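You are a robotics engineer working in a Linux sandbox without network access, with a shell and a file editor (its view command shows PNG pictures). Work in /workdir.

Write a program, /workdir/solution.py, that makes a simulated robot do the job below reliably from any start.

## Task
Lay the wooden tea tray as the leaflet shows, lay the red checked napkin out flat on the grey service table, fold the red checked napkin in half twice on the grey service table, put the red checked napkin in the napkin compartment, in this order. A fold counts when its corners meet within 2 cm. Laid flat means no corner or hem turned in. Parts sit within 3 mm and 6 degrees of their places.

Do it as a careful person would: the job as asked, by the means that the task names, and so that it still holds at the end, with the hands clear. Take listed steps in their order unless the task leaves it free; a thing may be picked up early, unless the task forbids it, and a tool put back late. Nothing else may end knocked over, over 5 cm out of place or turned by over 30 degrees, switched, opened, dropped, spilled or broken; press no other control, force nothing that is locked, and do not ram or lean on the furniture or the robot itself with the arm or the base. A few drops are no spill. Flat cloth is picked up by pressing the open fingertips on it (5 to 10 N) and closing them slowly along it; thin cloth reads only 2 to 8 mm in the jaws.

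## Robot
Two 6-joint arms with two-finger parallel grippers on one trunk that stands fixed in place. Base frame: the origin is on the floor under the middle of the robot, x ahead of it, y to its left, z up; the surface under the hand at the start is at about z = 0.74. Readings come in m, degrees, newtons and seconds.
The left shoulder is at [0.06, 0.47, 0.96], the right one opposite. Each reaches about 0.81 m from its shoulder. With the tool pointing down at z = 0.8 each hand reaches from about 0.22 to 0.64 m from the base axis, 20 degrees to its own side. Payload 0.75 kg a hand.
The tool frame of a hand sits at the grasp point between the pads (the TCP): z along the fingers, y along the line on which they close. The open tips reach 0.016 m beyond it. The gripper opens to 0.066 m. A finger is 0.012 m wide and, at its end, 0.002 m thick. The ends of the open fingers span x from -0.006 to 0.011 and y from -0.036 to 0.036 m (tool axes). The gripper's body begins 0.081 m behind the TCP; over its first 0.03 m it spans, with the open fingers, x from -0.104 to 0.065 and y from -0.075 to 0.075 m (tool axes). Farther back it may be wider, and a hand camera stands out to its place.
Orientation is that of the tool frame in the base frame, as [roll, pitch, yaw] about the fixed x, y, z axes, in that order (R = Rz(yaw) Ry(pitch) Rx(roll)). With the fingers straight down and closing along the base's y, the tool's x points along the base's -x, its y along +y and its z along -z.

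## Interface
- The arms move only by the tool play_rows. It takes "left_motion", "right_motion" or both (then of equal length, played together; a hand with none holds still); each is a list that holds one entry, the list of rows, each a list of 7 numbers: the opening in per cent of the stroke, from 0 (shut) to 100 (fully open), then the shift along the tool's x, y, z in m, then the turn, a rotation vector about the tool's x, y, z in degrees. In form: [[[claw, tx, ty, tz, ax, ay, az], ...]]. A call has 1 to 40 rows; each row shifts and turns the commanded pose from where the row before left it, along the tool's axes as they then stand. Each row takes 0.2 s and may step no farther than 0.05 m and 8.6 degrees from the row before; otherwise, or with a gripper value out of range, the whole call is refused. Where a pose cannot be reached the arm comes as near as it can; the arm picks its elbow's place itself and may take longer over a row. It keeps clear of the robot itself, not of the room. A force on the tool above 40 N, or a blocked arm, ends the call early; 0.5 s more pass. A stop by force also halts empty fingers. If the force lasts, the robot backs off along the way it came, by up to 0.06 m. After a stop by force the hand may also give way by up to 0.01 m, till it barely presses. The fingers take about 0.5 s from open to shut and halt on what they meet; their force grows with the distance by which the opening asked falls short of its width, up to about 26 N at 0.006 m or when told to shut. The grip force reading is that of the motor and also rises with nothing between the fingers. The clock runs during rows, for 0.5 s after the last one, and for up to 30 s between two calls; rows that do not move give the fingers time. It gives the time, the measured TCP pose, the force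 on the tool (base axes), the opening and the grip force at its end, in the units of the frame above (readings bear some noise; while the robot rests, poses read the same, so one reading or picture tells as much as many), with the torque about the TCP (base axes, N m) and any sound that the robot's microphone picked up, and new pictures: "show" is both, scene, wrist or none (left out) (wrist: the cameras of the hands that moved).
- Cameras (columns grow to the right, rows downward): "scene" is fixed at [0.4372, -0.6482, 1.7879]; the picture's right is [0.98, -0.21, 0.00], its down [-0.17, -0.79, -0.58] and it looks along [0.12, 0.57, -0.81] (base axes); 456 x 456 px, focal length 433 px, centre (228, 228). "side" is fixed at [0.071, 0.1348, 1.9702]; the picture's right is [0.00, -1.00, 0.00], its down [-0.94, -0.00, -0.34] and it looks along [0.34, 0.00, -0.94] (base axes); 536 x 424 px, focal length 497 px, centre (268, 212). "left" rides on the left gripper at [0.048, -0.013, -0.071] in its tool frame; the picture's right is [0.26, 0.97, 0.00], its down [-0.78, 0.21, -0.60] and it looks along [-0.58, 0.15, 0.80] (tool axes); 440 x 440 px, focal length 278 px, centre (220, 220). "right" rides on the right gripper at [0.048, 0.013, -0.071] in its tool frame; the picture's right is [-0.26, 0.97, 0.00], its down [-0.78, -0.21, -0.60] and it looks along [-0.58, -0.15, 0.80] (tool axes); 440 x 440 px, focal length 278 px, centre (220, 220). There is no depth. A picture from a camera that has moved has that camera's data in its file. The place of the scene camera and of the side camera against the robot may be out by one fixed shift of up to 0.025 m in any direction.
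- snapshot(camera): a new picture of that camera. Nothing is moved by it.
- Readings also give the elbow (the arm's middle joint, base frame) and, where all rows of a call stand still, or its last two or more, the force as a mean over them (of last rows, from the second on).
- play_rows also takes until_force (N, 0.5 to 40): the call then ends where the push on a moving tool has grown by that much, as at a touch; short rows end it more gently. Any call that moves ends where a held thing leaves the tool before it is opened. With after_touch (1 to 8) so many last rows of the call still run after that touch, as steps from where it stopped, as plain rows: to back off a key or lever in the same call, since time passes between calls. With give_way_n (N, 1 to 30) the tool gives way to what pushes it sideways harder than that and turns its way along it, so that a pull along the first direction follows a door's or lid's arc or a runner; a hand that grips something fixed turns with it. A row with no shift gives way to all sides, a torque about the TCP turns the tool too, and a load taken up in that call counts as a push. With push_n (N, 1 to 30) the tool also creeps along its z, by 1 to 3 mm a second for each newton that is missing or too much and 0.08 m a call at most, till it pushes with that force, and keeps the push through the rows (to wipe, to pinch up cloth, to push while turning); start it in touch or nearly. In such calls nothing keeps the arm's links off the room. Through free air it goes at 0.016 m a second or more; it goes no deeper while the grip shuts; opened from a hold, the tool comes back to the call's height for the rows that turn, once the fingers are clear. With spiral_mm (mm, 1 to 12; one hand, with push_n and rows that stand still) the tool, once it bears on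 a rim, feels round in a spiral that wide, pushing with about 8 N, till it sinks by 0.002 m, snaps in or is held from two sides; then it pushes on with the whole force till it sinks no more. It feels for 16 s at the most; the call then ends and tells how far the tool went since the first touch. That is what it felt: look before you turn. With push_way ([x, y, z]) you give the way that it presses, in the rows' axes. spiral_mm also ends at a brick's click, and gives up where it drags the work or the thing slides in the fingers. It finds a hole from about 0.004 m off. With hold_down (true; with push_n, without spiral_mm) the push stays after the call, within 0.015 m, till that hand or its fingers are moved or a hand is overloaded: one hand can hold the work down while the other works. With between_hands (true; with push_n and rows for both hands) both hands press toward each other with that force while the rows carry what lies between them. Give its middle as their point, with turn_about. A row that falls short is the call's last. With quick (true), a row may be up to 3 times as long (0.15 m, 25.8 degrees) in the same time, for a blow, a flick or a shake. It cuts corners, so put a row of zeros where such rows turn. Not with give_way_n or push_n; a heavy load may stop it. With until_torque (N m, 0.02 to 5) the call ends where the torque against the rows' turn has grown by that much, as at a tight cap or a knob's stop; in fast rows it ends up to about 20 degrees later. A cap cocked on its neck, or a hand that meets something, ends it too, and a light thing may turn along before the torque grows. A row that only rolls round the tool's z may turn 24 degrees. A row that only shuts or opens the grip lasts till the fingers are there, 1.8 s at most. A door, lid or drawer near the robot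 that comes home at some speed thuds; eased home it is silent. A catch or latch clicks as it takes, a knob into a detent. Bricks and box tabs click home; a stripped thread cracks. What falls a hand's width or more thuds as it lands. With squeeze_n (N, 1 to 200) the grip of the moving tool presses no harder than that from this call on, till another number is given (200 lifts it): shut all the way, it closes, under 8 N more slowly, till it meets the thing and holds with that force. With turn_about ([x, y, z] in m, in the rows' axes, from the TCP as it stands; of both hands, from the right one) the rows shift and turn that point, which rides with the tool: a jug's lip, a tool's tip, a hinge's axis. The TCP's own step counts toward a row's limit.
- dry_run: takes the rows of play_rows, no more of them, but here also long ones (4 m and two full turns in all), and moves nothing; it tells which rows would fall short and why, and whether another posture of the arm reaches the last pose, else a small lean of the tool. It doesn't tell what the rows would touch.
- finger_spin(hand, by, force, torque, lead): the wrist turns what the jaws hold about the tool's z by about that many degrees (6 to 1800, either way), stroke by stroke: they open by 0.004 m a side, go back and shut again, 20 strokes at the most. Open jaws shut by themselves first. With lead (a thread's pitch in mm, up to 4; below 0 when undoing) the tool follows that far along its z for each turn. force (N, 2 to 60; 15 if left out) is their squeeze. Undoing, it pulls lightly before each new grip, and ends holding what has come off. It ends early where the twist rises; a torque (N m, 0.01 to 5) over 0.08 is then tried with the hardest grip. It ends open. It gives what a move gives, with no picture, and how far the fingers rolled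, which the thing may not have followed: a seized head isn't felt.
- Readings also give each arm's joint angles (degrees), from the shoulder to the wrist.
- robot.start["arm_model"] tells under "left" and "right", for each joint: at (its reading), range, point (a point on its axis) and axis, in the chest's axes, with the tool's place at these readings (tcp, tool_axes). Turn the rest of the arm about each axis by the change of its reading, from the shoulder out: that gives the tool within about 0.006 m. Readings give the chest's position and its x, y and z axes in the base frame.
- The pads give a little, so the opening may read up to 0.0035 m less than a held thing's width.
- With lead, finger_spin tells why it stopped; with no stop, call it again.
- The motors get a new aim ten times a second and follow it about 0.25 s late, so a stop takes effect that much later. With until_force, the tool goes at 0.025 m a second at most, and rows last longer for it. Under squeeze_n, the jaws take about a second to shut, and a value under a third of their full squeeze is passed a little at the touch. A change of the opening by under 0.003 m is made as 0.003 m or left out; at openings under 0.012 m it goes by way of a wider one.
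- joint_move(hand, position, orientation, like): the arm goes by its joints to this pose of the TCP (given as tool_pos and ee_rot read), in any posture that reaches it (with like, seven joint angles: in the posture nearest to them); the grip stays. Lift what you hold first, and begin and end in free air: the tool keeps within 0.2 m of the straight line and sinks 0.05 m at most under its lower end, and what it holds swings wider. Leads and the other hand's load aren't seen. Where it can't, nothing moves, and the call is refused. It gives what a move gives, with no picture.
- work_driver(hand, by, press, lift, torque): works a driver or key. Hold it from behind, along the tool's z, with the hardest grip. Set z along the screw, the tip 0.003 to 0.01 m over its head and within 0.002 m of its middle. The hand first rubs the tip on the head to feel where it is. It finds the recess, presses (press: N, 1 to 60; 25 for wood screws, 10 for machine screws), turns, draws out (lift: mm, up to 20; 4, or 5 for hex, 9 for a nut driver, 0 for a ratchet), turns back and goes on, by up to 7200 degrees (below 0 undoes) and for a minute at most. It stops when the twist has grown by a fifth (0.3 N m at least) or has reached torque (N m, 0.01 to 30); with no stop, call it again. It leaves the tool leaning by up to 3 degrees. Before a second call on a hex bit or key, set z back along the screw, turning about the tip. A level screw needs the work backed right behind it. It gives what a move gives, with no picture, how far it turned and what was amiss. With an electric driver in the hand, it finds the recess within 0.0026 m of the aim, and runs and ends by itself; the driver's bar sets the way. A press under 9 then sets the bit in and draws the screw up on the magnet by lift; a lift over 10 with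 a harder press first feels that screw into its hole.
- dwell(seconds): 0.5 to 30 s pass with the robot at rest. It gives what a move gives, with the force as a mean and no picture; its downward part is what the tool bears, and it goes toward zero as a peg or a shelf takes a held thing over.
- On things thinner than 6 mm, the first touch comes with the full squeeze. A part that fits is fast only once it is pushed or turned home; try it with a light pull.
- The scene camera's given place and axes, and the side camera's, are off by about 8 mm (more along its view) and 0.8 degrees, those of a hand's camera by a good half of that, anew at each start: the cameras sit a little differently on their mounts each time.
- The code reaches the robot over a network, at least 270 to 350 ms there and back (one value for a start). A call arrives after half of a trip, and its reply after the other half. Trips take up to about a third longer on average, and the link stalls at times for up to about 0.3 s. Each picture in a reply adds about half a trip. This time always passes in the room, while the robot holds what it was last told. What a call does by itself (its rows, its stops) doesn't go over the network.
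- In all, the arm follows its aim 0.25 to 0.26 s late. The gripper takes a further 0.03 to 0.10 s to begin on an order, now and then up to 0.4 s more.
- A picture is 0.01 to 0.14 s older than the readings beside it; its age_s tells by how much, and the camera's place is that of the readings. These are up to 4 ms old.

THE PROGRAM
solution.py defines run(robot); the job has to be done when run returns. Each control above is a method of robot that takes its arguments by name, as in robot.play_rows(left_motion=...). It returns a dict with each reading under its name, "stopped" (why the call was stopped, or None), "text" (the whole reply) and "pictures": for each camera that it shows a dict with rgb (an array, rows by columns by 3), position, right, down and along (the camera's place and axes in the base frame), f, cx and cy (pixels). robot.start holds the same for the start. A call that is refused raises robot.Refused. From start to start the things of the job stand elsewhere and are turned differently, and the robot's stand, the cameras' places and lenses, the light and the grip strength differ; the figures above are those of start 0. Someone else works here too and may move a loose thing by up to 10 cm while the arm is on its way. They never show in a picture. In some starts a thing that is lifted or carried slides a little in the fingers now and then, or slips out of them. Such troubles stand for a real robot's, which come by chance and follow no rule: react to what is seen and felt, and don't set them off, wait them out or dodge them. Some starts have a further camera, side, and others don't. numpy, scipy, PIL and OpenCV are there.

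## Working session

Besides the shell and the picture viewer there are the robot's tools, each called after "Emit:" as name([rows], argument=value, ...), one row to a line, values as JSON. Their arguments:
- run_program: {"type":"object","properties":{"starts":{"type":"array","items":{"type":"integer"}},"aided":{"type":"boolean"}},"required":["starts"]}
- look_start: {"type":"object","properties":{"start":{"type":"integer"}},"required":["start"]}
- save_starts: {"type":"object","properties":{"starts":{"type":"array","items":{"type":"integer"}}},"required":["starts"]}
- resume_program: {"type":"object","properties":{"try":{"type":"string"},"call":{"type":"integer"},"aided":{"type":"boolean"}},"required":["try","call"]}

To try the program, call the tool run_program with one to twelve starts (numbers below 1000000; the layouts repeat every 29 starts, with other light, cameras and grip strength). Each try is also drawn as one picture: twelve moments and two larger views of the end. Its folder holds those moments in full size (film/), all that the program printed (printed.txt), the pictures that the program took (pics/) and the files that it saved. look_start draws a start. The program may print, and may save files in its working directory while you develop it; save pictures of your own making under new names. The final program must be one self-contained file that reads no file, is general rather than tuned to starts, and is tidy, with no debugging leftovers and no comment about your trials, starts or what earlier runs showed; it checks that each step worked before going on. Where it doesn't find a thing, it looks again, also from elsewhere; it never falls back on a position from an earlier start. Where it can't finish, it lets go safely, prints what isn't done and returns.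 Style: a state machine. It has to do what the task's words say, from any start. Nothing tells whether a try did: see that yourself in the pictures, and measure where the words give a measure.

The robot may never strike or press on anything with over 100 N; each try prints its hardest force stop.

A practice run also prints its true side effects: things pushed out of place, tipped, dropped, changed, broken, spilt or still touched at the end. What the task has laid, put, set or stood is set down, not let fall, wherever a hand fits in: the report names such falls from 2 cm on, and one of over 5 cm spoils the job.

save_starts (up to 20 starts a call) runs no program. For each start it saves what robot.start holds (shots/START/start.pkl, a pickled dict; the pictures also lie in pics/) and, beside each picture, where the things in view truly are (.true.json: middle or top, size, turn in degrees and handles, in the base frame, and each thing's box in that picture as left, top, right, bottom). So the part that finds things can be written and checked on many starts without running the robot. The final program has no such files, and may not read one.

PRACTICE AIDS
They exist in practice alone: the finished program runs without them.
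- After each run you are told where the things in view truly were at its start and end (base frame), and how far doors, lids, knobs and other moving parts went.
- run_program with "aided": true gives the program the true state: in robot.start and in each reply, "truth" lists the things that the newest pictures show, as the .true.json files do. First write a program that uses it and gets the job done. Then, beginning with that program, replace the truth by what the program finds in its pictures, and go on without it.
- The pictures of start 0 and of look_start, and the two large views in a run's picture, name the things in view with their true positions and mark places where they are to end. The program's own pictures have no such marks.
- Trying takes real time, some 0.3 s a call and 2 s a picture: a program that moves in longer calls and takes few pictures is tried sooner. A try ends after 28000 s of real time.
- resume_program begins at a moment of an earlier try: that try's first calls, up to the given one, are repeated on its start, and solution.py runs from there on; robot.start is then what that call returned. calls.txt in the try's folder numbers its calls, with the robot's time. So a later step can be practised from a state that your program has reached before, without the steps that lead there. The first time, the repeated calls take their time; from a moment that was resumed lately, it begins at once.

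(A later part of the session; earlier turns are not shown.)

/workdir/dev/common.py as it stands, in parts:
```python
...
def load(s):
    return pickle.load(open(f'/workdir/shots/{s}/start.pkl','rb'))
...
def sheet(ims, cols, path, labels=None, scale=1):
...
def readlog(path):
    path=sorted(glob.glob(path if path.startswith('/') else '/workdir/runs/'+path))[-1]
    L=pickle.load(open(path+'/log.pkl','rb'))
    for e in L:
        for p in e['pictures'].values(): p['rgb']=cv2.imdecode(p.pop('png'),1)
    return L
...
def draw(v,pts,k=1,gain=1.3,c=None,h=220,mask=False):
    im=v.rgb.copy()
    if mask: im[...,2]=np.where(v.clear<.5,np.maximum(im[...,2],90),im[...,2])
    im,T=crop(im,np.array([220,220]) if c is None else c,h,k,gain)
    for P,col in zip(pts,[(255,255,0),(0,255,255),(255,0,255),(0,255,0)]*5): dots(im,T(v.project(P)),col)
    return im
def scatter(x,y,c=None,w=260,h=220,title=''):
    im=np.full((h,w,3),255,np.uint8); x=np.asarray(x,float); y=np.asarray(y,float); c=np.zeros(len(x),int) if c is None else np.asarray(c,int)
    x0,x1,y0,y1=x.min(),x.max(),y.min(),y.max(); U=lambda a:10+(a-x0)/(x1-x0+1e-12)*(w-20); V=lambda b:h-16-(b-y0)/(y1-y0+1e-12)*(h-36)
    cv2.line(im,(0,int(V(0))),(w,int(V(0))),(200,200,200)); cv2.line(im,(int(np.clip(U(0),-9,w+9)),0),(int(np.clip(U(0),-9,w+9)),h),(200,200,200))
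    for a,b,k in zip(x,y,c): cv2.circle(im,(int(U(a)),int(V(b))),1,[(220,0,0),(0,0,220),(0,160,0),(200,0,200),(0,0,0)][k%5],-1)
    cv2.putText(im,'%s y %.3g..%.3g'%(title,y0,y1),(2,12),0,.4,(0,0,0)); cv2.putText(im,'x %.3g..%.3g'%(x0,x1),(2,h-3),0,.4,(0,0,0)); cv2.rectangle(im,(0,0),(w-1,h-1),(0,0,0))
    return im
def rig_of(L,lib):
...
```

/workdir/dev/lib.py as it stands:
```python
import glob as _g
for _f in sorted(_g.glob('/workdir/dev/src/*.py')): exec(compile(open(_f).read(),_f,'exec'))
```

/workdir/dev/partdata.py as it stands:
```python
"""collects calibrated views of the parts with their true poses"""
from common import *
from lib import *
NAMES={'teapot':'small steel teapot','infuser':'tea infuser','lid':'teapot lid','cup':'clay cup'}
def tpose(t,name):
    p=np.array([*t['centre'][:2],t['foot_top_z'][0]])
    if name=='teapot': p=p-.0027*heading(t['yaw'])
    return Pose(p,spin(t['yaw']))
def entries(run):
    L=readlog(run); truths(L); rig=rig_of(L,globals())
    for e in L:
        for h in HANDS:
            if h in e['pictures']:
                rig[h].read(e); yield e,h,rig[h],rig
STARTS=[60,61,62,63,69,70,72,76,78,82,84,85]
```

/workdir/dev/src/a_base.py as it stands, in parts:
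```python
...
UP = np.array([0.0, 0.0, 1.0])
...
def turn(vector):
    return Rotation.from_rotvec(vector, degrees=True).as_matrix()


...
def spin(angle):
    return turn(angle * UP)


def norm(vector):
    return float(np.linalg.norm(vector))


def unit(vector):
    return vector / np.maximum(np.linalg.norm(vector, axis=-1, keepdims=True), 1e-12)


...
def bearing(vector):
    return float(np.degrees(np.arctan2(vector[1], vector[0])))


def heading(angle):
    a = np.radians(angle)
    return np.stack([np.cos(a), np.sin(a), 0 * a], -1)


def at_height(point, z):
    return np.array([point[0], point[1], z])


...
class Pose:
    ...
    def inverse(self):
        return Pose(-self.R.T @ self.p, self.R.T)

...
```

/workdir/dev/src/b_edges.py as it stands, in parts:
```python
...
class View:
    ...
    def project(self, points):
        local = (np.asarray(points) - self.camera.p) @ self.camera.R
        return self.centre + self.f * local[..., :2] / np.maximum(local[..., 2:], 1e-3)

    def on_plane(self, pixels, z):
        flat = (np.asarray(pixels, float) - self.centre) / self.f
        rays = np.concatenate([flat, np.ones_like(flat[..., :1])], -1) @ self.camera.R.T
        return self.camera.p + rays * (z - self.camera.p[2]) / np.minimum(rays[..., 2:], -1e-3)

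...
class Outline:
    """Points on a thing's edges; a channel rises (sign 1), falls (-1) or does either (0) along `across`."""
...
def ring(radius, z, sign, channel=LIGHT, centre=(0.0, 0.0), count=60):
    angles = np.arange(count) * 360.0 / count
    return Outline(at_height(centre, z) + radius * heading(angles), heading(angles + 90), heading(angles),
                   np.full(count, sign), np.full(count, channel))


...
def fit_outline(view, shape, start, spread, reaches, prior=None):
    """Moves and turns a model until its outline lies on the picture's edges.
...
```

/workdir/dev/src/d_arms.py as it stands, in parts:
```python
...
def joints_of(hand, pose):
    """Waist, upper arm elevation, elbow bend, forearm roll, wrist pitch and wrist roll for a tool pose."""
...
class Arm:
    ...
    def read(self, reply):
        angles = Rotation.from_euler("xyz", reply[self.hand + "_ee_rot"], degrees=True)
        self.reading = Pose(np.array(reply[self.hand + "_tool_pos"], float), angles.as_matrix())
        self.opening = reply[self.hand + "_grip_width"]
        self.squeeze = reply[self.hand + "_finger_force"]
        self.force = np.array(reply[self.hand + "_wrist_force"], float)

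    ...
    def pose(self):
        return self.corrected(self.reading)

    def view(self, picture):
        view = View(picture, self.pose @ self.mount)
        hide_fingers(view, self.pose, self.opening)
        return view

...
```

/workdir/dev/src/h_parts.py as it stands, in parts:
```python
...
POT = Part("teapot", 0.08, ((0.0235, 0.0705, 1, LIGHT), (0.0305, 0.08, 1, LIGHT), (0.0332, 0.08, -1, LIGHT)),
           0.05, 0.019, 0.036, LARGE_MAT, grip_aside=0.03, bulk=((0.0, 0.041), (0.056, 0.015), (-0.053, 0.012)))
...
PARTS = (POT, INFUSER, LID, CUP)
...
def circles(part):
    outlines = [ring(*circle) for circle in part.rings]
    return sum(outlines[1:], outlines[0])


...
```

```bash
cd /workdir/dev; python3 - <<'E'
import glob,re,numpy as np
np.set_printoptions(precision=2,suppress=True,linewidth=200)
R={}
for f in sorted(glob.glob('/workdir/runs/020_*/out.txt')):
    part=None;k=0
    for l in open(f):
        m=re.match(r'   near (\w+)',l)
        if m: part=m.group(1);k=0
        m=re.match(r'   (low|set) \[([^\]]*)\]',l)
        if m:
            v=np.array(m.group(2).split(),float)
            if m.group(1)=='low': R.setdefault((part,'low%d'%min(k,3)),[]).append(v); k+=1; last=v
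            elif k: R.setdefault((part,'set'),[]).append(v); R.setdefault((part,'set-low'),[]).append(v-last)
for k in sorted(R): A=np.array(R[k]); print(k,len(A),A.mean(0),A.std(0))
print(np.array(R['infuser','set']))
E
python3 - <<'E'
import sys; sys.path.insert(0,'/workdir/dev')
from partdata import *
# joint-space residuals of small free moves of the right arm over the tray
D=pickle.load(open('/workdir/dev/jit.pkl','rb')); J=lambda P:joints_of('right',Pose(*P))
S=[d for d in D if d['h']=='right' and d['moved'] and not d['stop']]
rows=[]
for d in S:
    if not d['tag'].endswith('set') or d['rows']>4 or norm(d['c1'][0]-d['c0'][0])<1e-6 or d['r1'][0][2]>.9: continue
    rows.append(np.r_[J(d['c1'])-J(d['c0']),J(d['r1'])-J(d['r0']),J(d['c0'])-J(d['r0']),J(d['c1'])-J(d['r1'])])
A=np.array(rows); print(len(A))
ims=[scatter(np.clip(A[:,j],-2.5,2.5),np.clip(A[:,6+j],-2.5,2.5),w=420,h=360,title='j%d dq vs dcmd'%j) for j in range(6)]
sheet(ims,3,'/workdir/view/a.png')
E
```

```text
('cup', 'low0') 11 [ 0.74  0.65 13.01] [1.17 1.11 0.95]
('cup', 'low1') 11 [-0.06  0.07  7.58] [0.63 0.75 0.82]
('cup', 'low2') 11 [-0.63 -0.13  5.58] [0.79 0.97 1.22]
('cup', 'low3') 20 [0.25 0.06 3.77] [0.92 0.95 1.46]
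('cup', 'set') 11 [0.51 0.85 1.12] [0.75 0.73 1.  ]
('cup', 'set-low') 11 [ 0.85  1.05 -2.64] [0.75 0.74 2.1 ]
('infuser', 'low0') 11 [ 0.75  0.06 58.27] [0.76 1.01 1.15]
('infuser', 'low1') 11 [-0.2   0.   54.24] [0.72 0.62 0.78]
('infuser', 'low2') 11 [ 0.03  0.14 53.26] [0.68 0.74 1.47]
('infuser', 'low3') 13 [ 0.18  0.17 50.92] [1.09 0.83 1.04]
('infuser', 'set') 11 [ 1.25  0.45 15.96] [1.16 0.65 1.61]
('infuser', 'set-low') 11 [  1.05   0.23 -35.98] [1.33 1.04 1.39]
('lid', 'low0') 5 [ 0.3   0.8  17.88] [0.83 0.93 0.47]
('lid', 'low1') 5 [ 0.26  0.08 15.2 ] [0.69 0.63 0.51]
('lid', 'low2') 5 [-0.2  -0.16 13.36] [0.67 0.95 1.15]
('lid', 'low3') 7 [ 0.06  0.01 10.54] [0.4  0.66 0.77]
('lid', 'set') 5 [1.12 0.7  4.7 ] [0.72 0.46 1.78]
('lid', 'set-low') 5 [ 1.    0.44 -6.2 ] [1.08 0.46 1.35]
('teapot', 'low0') 50 [ 0.43  0.25 12.18] [0.94 1.11 1.27]
('teapot', 'low1') 50 [0.09 0.18 8.  ] [0.72 0.79 1.03]
('teapot', 'low2') 50 [-0.04  0.01  5.71] [0.88 0.61 0.87]
('teapot', 'low3') 71 [-0.06 -0.02  3.51] [0.9  0.72 1.13]
('teapot', 'set') 50 [0.74 0.26 0.73] [0.72 0.55 0.83]
('teapot', 'set-low') 50 [ 0.79  0.15 -3.4 ] [0.98 0.74 1.58]
[[ 0.9  0.1 14.8]
 [-0.4  0.3 13.6]
 [-0.5 -0.3 13.3]
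 [ 1.7 -0.1 17.1]
 [ 1.9 -0.3 13.9]
 [ 0.9  0.2 17.3]
 [ 1.7  1.7 17.3]
 [ 0.9  1.6 16.8]
 [ 0.5  0.6 17.1]
 [ 2.4  0.4 16.8]
 [ 3.7  0.8 17.6]]
434
```

View /workdir/view/a.png

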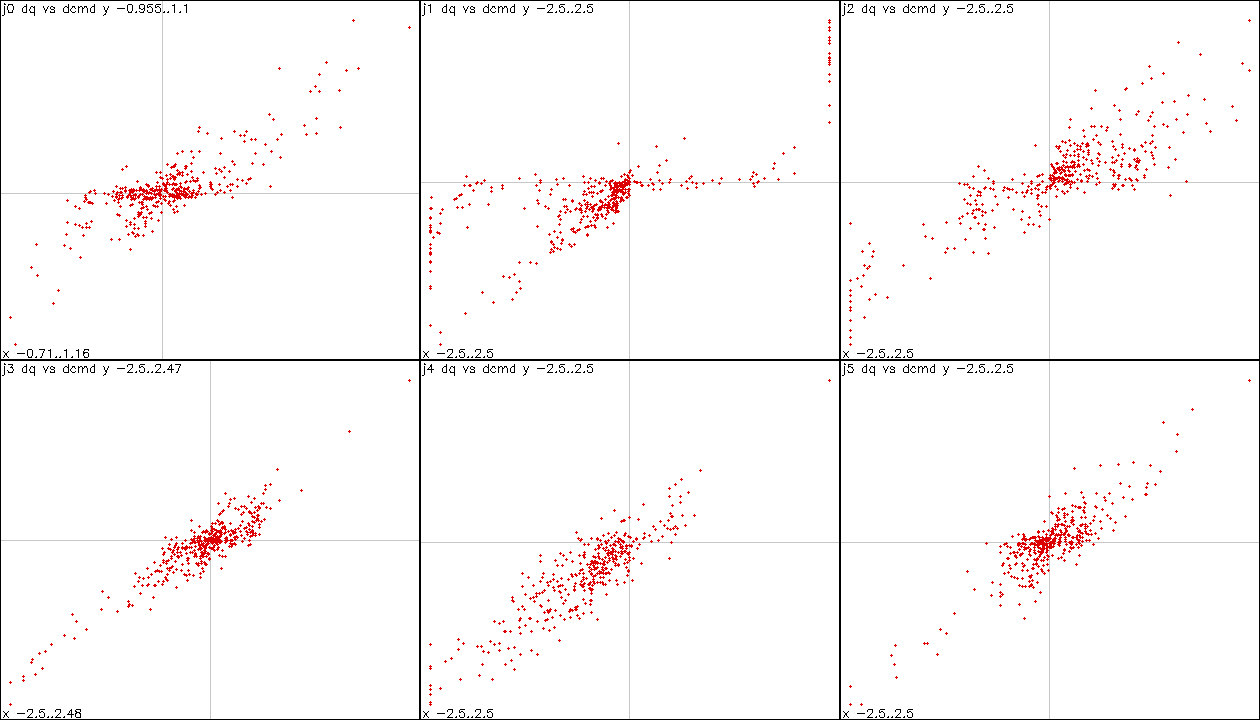

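```bash
cd /workdir/dev; cat > hover.py <<'E'
import sys,glob
from partdata import *
for name in ('infuser','lid'):
  for run in sorted(glob.glob(f'/workdir/runs/{sys.argv[1]}_*')):
    L=readlog(run); rig=rig_of(L,globals()); out=[]; pot=None
    for e in L:
        if e['tag']==f'right {name} set' and e['call']=='play_rows':
            rig['right'].read(e); T={t['name']:t for t in e.get('truth',[])}
            if NAMES[name] in T and NAMES['teapot'] in T:
                P=tpose(T[NAMES['teapot']],'teapot').p; pot=P if pot is None else pot
                q=tpose(T[NAMES[name]],name).p-pot; out.append('%.1f,%.1f,%.0f/%d'%(*q*1000,T[NAMES[name]]['tilt']))
    if out: print(name,run[-3:],' '.join(out[:10]),'pot moved',np.round((P-pot)[:2]*1000,1),'jaw %.0f'%bearing(rig['right'].pose.R[:,1]))
E
python3 hover.py 020
```

```text
infuser 118 2.2,1.3,80/0 -0.8,-0.7,76/0 3.2,1.3,79/1 0.2,0.3,75/0 1.2,-0.7,73/0 2.2,2.3,74/1 2.2,0.3,38/0 2.2,0.3,25/0 2.2,0.3,25/0 pot moved [1. 0.] jaw 111
infuser 120 3.0,1.3,82/1 2.0,0.3,78/0 2.0,0.3,76/0 1.0,0.3,37/0 1.0,0.3,25/0 1.0,0.3,25/0 pot moved [0. 0.] jaw 110
infuser 121 0.8,0.3,80/0 0.8,0.3,77/0 0.8,1.3,78/0 1.8,1.3,77/0 0.8,-0.7,73/0 0.8,0.3,73/0 -0.2,0.3,37/0 -0.2,-0.7,25/0 -0.2,-0.7,25/0 pot moved [0. 0.] jaw 110
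infuser 123 0.2,0.3,81/1 2.2,0.3,78/1 1.2,-0.7,76/1 4.2,0.3,39/5 5.2,0.3,25/0 5.2,0.3,25/0 pot moved [4. 0.] jaw 110
infuser 127 1.0,-1.7,81/0 1.0,-0.7,77/0 2.0,0.3,75/1 2.0,0.3,75/1 0.0,0.3,73/0 2.0,-0.7,73/0 5.0,-0.7,36/4 7.0,0.3,25/0 7.0,0.3,25/0 pot moved [ 6. -0.] jaw 110
infuser 130 1.0,-1.7,81/0 1.0,2.3,78/0 1.0,1.3,78/0 1.0,1.3,75/0 2.0,0.3,41/1 -1.0,0.3,25/0 -1.0,0.3,25/0 pot moved [-1.  1.] jaw 110
infuser 134 2.9,-0.7,82/1 0.9,-0.7,77/1 0.9,-0.7,74/1 7.9,2.3,36/12 7.9,3.3,25/0 7.9,3.3,25/0 pot moved [7.1 3. ] jaw 110
infuser 136 2.9,1.3,82/1 1.9,-0.7,77/0 0.9,-0.7,76/0 1.9,2.3,39/1 0.9,-4.7,25/0 0.9,-4.7,25/0 pot moved [ 2. -4.] jaw 110
infuser 140 2.4,0.3,83/1 0.4,0.3,77/0 0.4,-0.7,76/0 1.4,0.3,40/1 -1.6,0.3,25/0 -1.6,0.3,25/0 pot moved [-1.  1.] jaw 110
infuser 142 2.0,1.3,81/1 1.0,-0.7,78/1 -1.0,-1.7,74/0 -1.0,0.3,74/1 3.0,0.3,75/1 1.0,1.3,74/1 7.0,1.3,34/12 7.0,-0.7,25/0 7.0,-0.7,25/0 pot moved [ 7. -0.] jaw 100
infuser 144 1.9,0.3,81/0 -0.1,1.3,77/0 0.9,-0.7,77/0 7.9,1.3,35/9 5.9,-0.7,25/0 5.9,-0.7,25/0 pot moved [6. 0.] jaw 100
lid 118 1.2,0.3,84/0 0.2,0.3,80/0 -0.8,1.3,79/0 0.2,1.3,76/0 0.2,0.3,75/0 1.2,1.3,67/0 1.2,0.3,66/0 1.2,0.3,66/0 pot moved [0. 0.] jaw 110
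lid 120 0.0,0.3,82/0 2.0,0.3,81/1 1.0,0.3,77/1 3.0,1.3,68/5 1.0,1.3,66/0 1.0,1.3,66/0 pot moved [0. 0.] jaw 110
lid 121 0.8,2.3,83/0 0.8,-0.7,80/0 -0.2,-0.7,79/0 0.8,0.3,77/0 1.8,0.3,66/7 1.8,0.3,66/7 1.8,0.3,66/7 pot moved [1. 0.] jaw 110
lid 130 1.0,1.3,82/0 2.0,0.3,80/1 2.0,-1.7,80/1 1.0,-1.7,77/0 1.0,-1.7,74/0 2.0,0.3,75/0 2.0,0.3,65/9 2.0,-0.7,66/0 2.0,-0.7,66/0 pot moved [0. 0.] jaw 110
lid 140 2.4,0.3,83/0 0.4,-0.7,80/0 1.4,-0.7,78/0 1.4,-1.7,76/0 3.4,-0.7,70/3 1.4,-0.7,65/9 1.4,-0.7,65/9 pot moved [1. 0.] jaw 110
```

```bash
cd /workdir/dev; python3 - <<'E'
from partdata import *
ims=[];lab=[]
for s in (120,121):
  for e,h,arm,rig in entries(f'020_start{s}'):
    if e['tag'] in('right infuser carry','right lid carry','right lid set','right cup carry'):
        v=arm.view(e['pictures'][h]); ims.append(draw(v,[],k=.85)); lab.append(f"{s} {e['n']} {e['tag']}")
    if len(ims)%4==0 and ims and 'cup carry' in e['tag'] and h=='right': break
sheet(ims[:8],4,'/workdir/view/a.png',lab)
E
```

```text
(no output)
```

View /workdir/view/a.png

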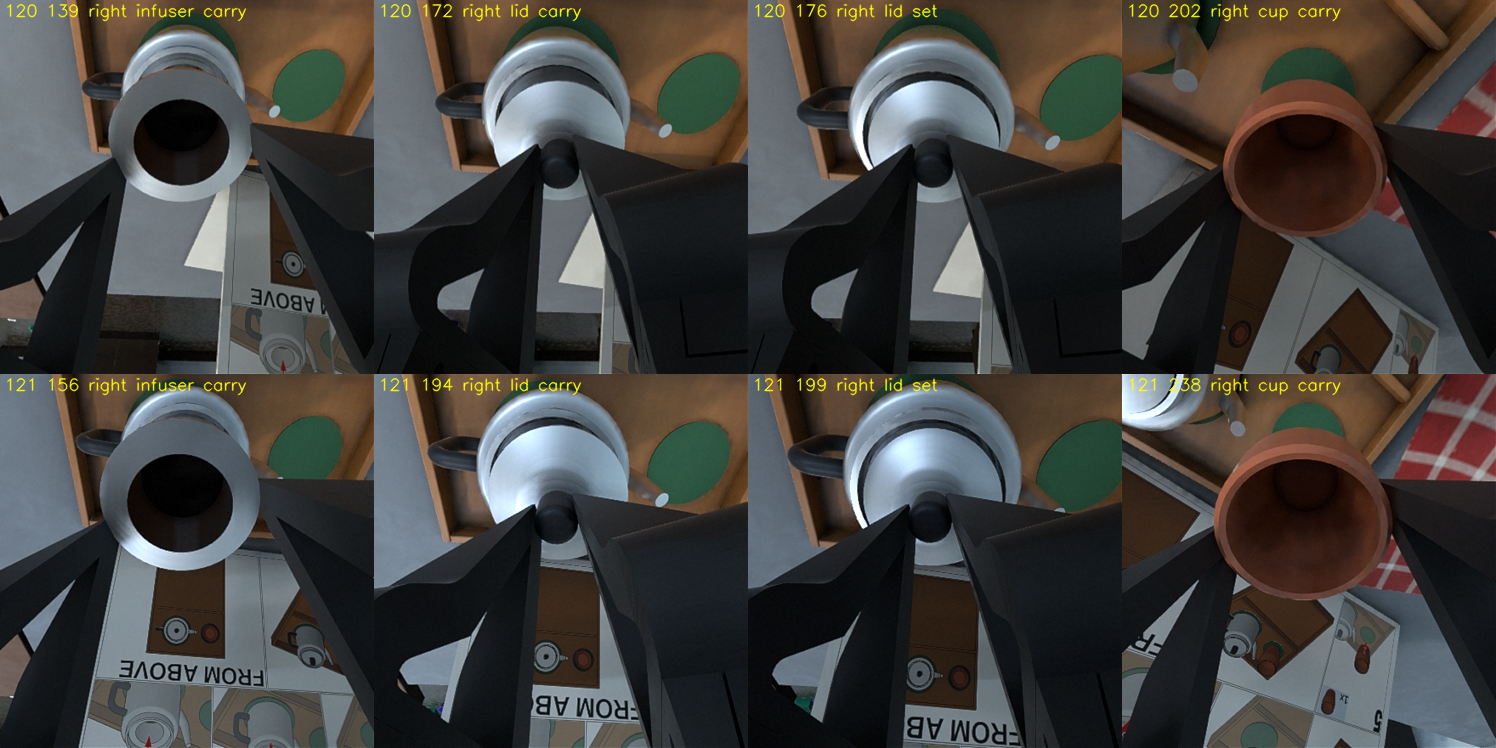

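```bash
cd /workdir/dev; cat > t_bias.py <<'E'
import sys,glob
from partdata import *
R={}
for run in sorted(glob.glob('/workdir/runs/020_*')):
    for e,h,arm,rig in entries(run):
        if h!='right': continue
        w=e['tag'].split()
        if not(w[0]=='check' or w[-1]=='carry'): continue
        name=w[1]; part=[p for p in PARTS if p.name==name][0]
        if w[-1]=='carry' and name=='teapot': continue
        T={t['name']:t for t in e['truth']}
        if NAMES[name] not in T or T[NAMES[name]]['tilt']>1: continue
        v=arm.view(e['pictures'][h]); P=tpose(T[NAMES[name]],name)
        tt=Pose(at_height(e['T']['wooden tea tray']['centre'],.74)); P=rig.tray@tt.inverse()@P
        for k in range(len(part.rings)+1):
            o=circles(part) if k==len(part.rings) else ring(*part.rings[k])
            fit=fit_outline(v,lambda _:o,P,[.004,.004,.004,0,0,0],(4,3,2,2)); d=fit.pose.p-P.p
            top=part.rings[min(k,len(part.rings)-1) if k<len(part.rings) else 0][1]
            q=v.on_plane(v.project(fit.pose.p+top*UP),P.p[2]+top)-P.p-top*UP
            R.setdefault((name,w[0],k),[]).append(np.r_[d*1000,q[:2]*1000,fit.support])
for k in sorted(R): A=np.array(R[k]); print(k,len(A),A.mean(0).round(2),A.std(0).round(2))
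E
python3 t_bias.py
```

```text
('cup', 'check', 0) 11 [ 0.72  0.21 -0.63  0.48  0.14  1.  ] [0.36 0.32 0.38 0.43 0.29 0.  ]
('cup', 'check', 1) 11 [ 0.56 -0.31  0.68  0.83 -0.24  0.94] [0.4  0.28 0.37 0.4  0.28 0.06]
('cup', 'check', 2) 11 [ 0.82  0.15 -0.77  0.52  0.06  0.89] [0.35 0.32 0.4  0.43 0.3  0.03]
('cup', 'right', 0) 11 [-0.29 -0.38  1.96  0.98  0.41  0.87] [0.6  0.58 1.12 0.72 0.32 0.14]
('cup', 'right', 1) 11 [ 0.07 -0.4   1.33  0.94  0.14  0.36] [0.46 0.66 1.49 0.89 0.51 0.15]
('cup', 'right', 2) 11 [-0.25 -0.46  2.04  1.06  0.36  0.62] [0.57 0.63 1.18 0.73 0.31 0.14]
('infuser', 'check', 0) 11 [-0.06  0.34  0.8   0.26  0.35  1.  ] [0.5  0.88 0.78 0.44 0.87 0.  ]
('infuser', 'check', 1) 11 [-0.39  0.18  1.42  0.17  0.18  0.76] [1.36 0.78 2.57 0.5  0.77 0.13]
('infuser', 'check', 2) 11 [-0.    0.31  0.73  0.29  0.32  0.87] [0.41 0.88 0.65 0.45 0.87 0.06]
('infuser', 'right', 0) 4 [ 0.31 -0.06  1.7   1.29 -0.    1.  ] [0.33 0.3  0.45 0.23 0.31 0.  ]
('infuser', 'right', 1) 4 [-0.11  0.01  1.76  0.9   0.06  0.6 ] [0.62 0.3  0.94 0.19 0.3  0.03]
('infuser', 'right', 2) 4 [ 0.34 -0.07  1.59  1.25 -0.01  0.81] [0.25 0.27 0.45 0.23 0.28 0.03]
('lid', 'check', 0) 3 [ 0.71  0.13 -2.01 -0.07  0.1   0.96] [0.14 0.2  0.3  0.23 0.22 0.01]
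('lid', 'check', 1) 3 [-0.19  0.06  0.66  0.04  0.08  1.  ] [0.23 0.13 0.25 0.22 0.12 0.  ]
('lid', 'check', 2) 3 [-0.17  0.06  0.43 -0.01  0.07  0.97] [0.23 0.13 0.28 0.22 0.12 0.02]
('lid', 'right', 0) 3 [-0.13  0.24  1.03  0.53  0.3   0.67] [0.31 0.58 0.34 0.43 0.58 0.15]
('lid', 'right', 1) 3 [-0.34  0.29  1.2   0.28  0.35  0.9 ] [0.27 0.48 0.33 0.3  0.47 0.02]
('lid', 'right', 2) 3 [-0.36  0.27  1.3   0.47  0.35  0.84] [0.27 0.5  0.38 0.38 0.49 0.04]
('teapot', 'check', 0) 50 [ 0.42  0.26 -1.32 -0.07  0.22  1.  ] [0.42 0.58 0.38 0.42 0.59 0.01]
('teapot', 'check', 1) 50 [ 0.29  0.24 -0.56  0.07  0.22  0.97] [0.43 0.59 0.31 0.42 0.6  0.03]
('teapot', 'check', 2) 50 [0.12 0.19 0.58 0.35 0.2  0.77] [0.43 0.59 0.47 0.43 0.59 0.04]
('teapot', 'check', 3) 50 [ 0.3   0.25 -0.66  0.06  0.23  0.88] [0.43 0.59 0.33 0.42 0.6  0.03]
```

```bash
cd /workdir/dev; cat > t_heldpot.py <<'E'
import sys,glob
from partdata import *
R=[];ims=[]
for run in sorted(glob.glob('/workdir/runs/020_*')):
    for e,h,arm,rig in entries(run):
        if h!='right' or e['tag']!='right teapot carry': continue
        t={t['name']:t for t in e['truth']}.get(NAMES['teapot'])
        if not t: continue
        tt=Pose(at_height(e['T']['wooden tea tray']['centre'],.74)); F=rig.tray@tt.inverse()
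        v=arm.view(e['pictures'][h]); tool=arm.pose; c=F(np.array(t['centre']))-.0027*heading(t['yaw'])
        side=np.sign(tool.inverse()(c)[1]); a=unit(np.cross(side*tool.R[:,1],UP))
        Rm=turn(9*a)@spin(t['yaw']); mouth=tool([.002,side*.030,-.0055]); P=Pose(mouth-Rm@[0,0,.0705],Rm)
        out=[]
        for o in (circles(POT),ring(*POT.rings[0]),ring(*POT.rings[0])+ring(*POT.rings[1])):
            up=Pose(np.array([0,0,.0705])); o2=Outline(o.points-up.p,o.along,o.across,o.sign,o.channel)
            fit=fit_outline(v,lambda _:o2,P@up,[.003,.003,.004,2,2,0],(14,9,6,4,3,2)); Q=fit.pose@up.inverse()
            out+=[*(Q([0,0,.04])-c)*1000,np.degrees(np.arccos(Q.R[2,2]))-t['tilt'],fit.support]
        R.append([side,t['tilt'],*out])
        if len(R)%6==0 and len(ims)<8: ims.append(draw(v,[Q(circles(POT).points)],k=.85))
R=np.array(R)
for s in (1,-1):
    A=R[R[:,0]==s]; print(s,len(A),'tilt',A[:,1].mean(),A[:,1].std()); print(A[:,2:].mean(0).reshape(-1,5).round(2)); print(A[:,2:].std(0).reshape(-1,5).round(2))
sheet(ims,4,'/workdir/view/a.png')
E
python3 t_heldpot.py
```

```text
1 38 tilt 8.552631578947368 1.1853795399531797
[[-0.53 -1.27 -1.82  0.17  0.26]
 [-0.13 -3.67  2.4   0.16  0.37]
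 [-0.71 -1.63 -1.96 -0.14  0.34]]
[[1.   1.41 2.91 1.54 0.11]
 [1.03 3.35 5.87 1.29 0.23]
 [0.92 1.64 3.09 1.86 0.21]]
-1 12 tilt 7.583333333333333 2.1392496088322392
[[ 2.22 -1.47 -2.43  2.91  0.38]
 [-3.4   1.1   3.43  1.44  0.52]
 [ 1.96 -1.3  -2.84  2.59  0.37]]
[[1.81 1.13 2.96 3.   0.09]
 [3.27 1.24 3.12 2.38 0.21]
 [2.12 1.58 3.52 2.95 0.12]]
```

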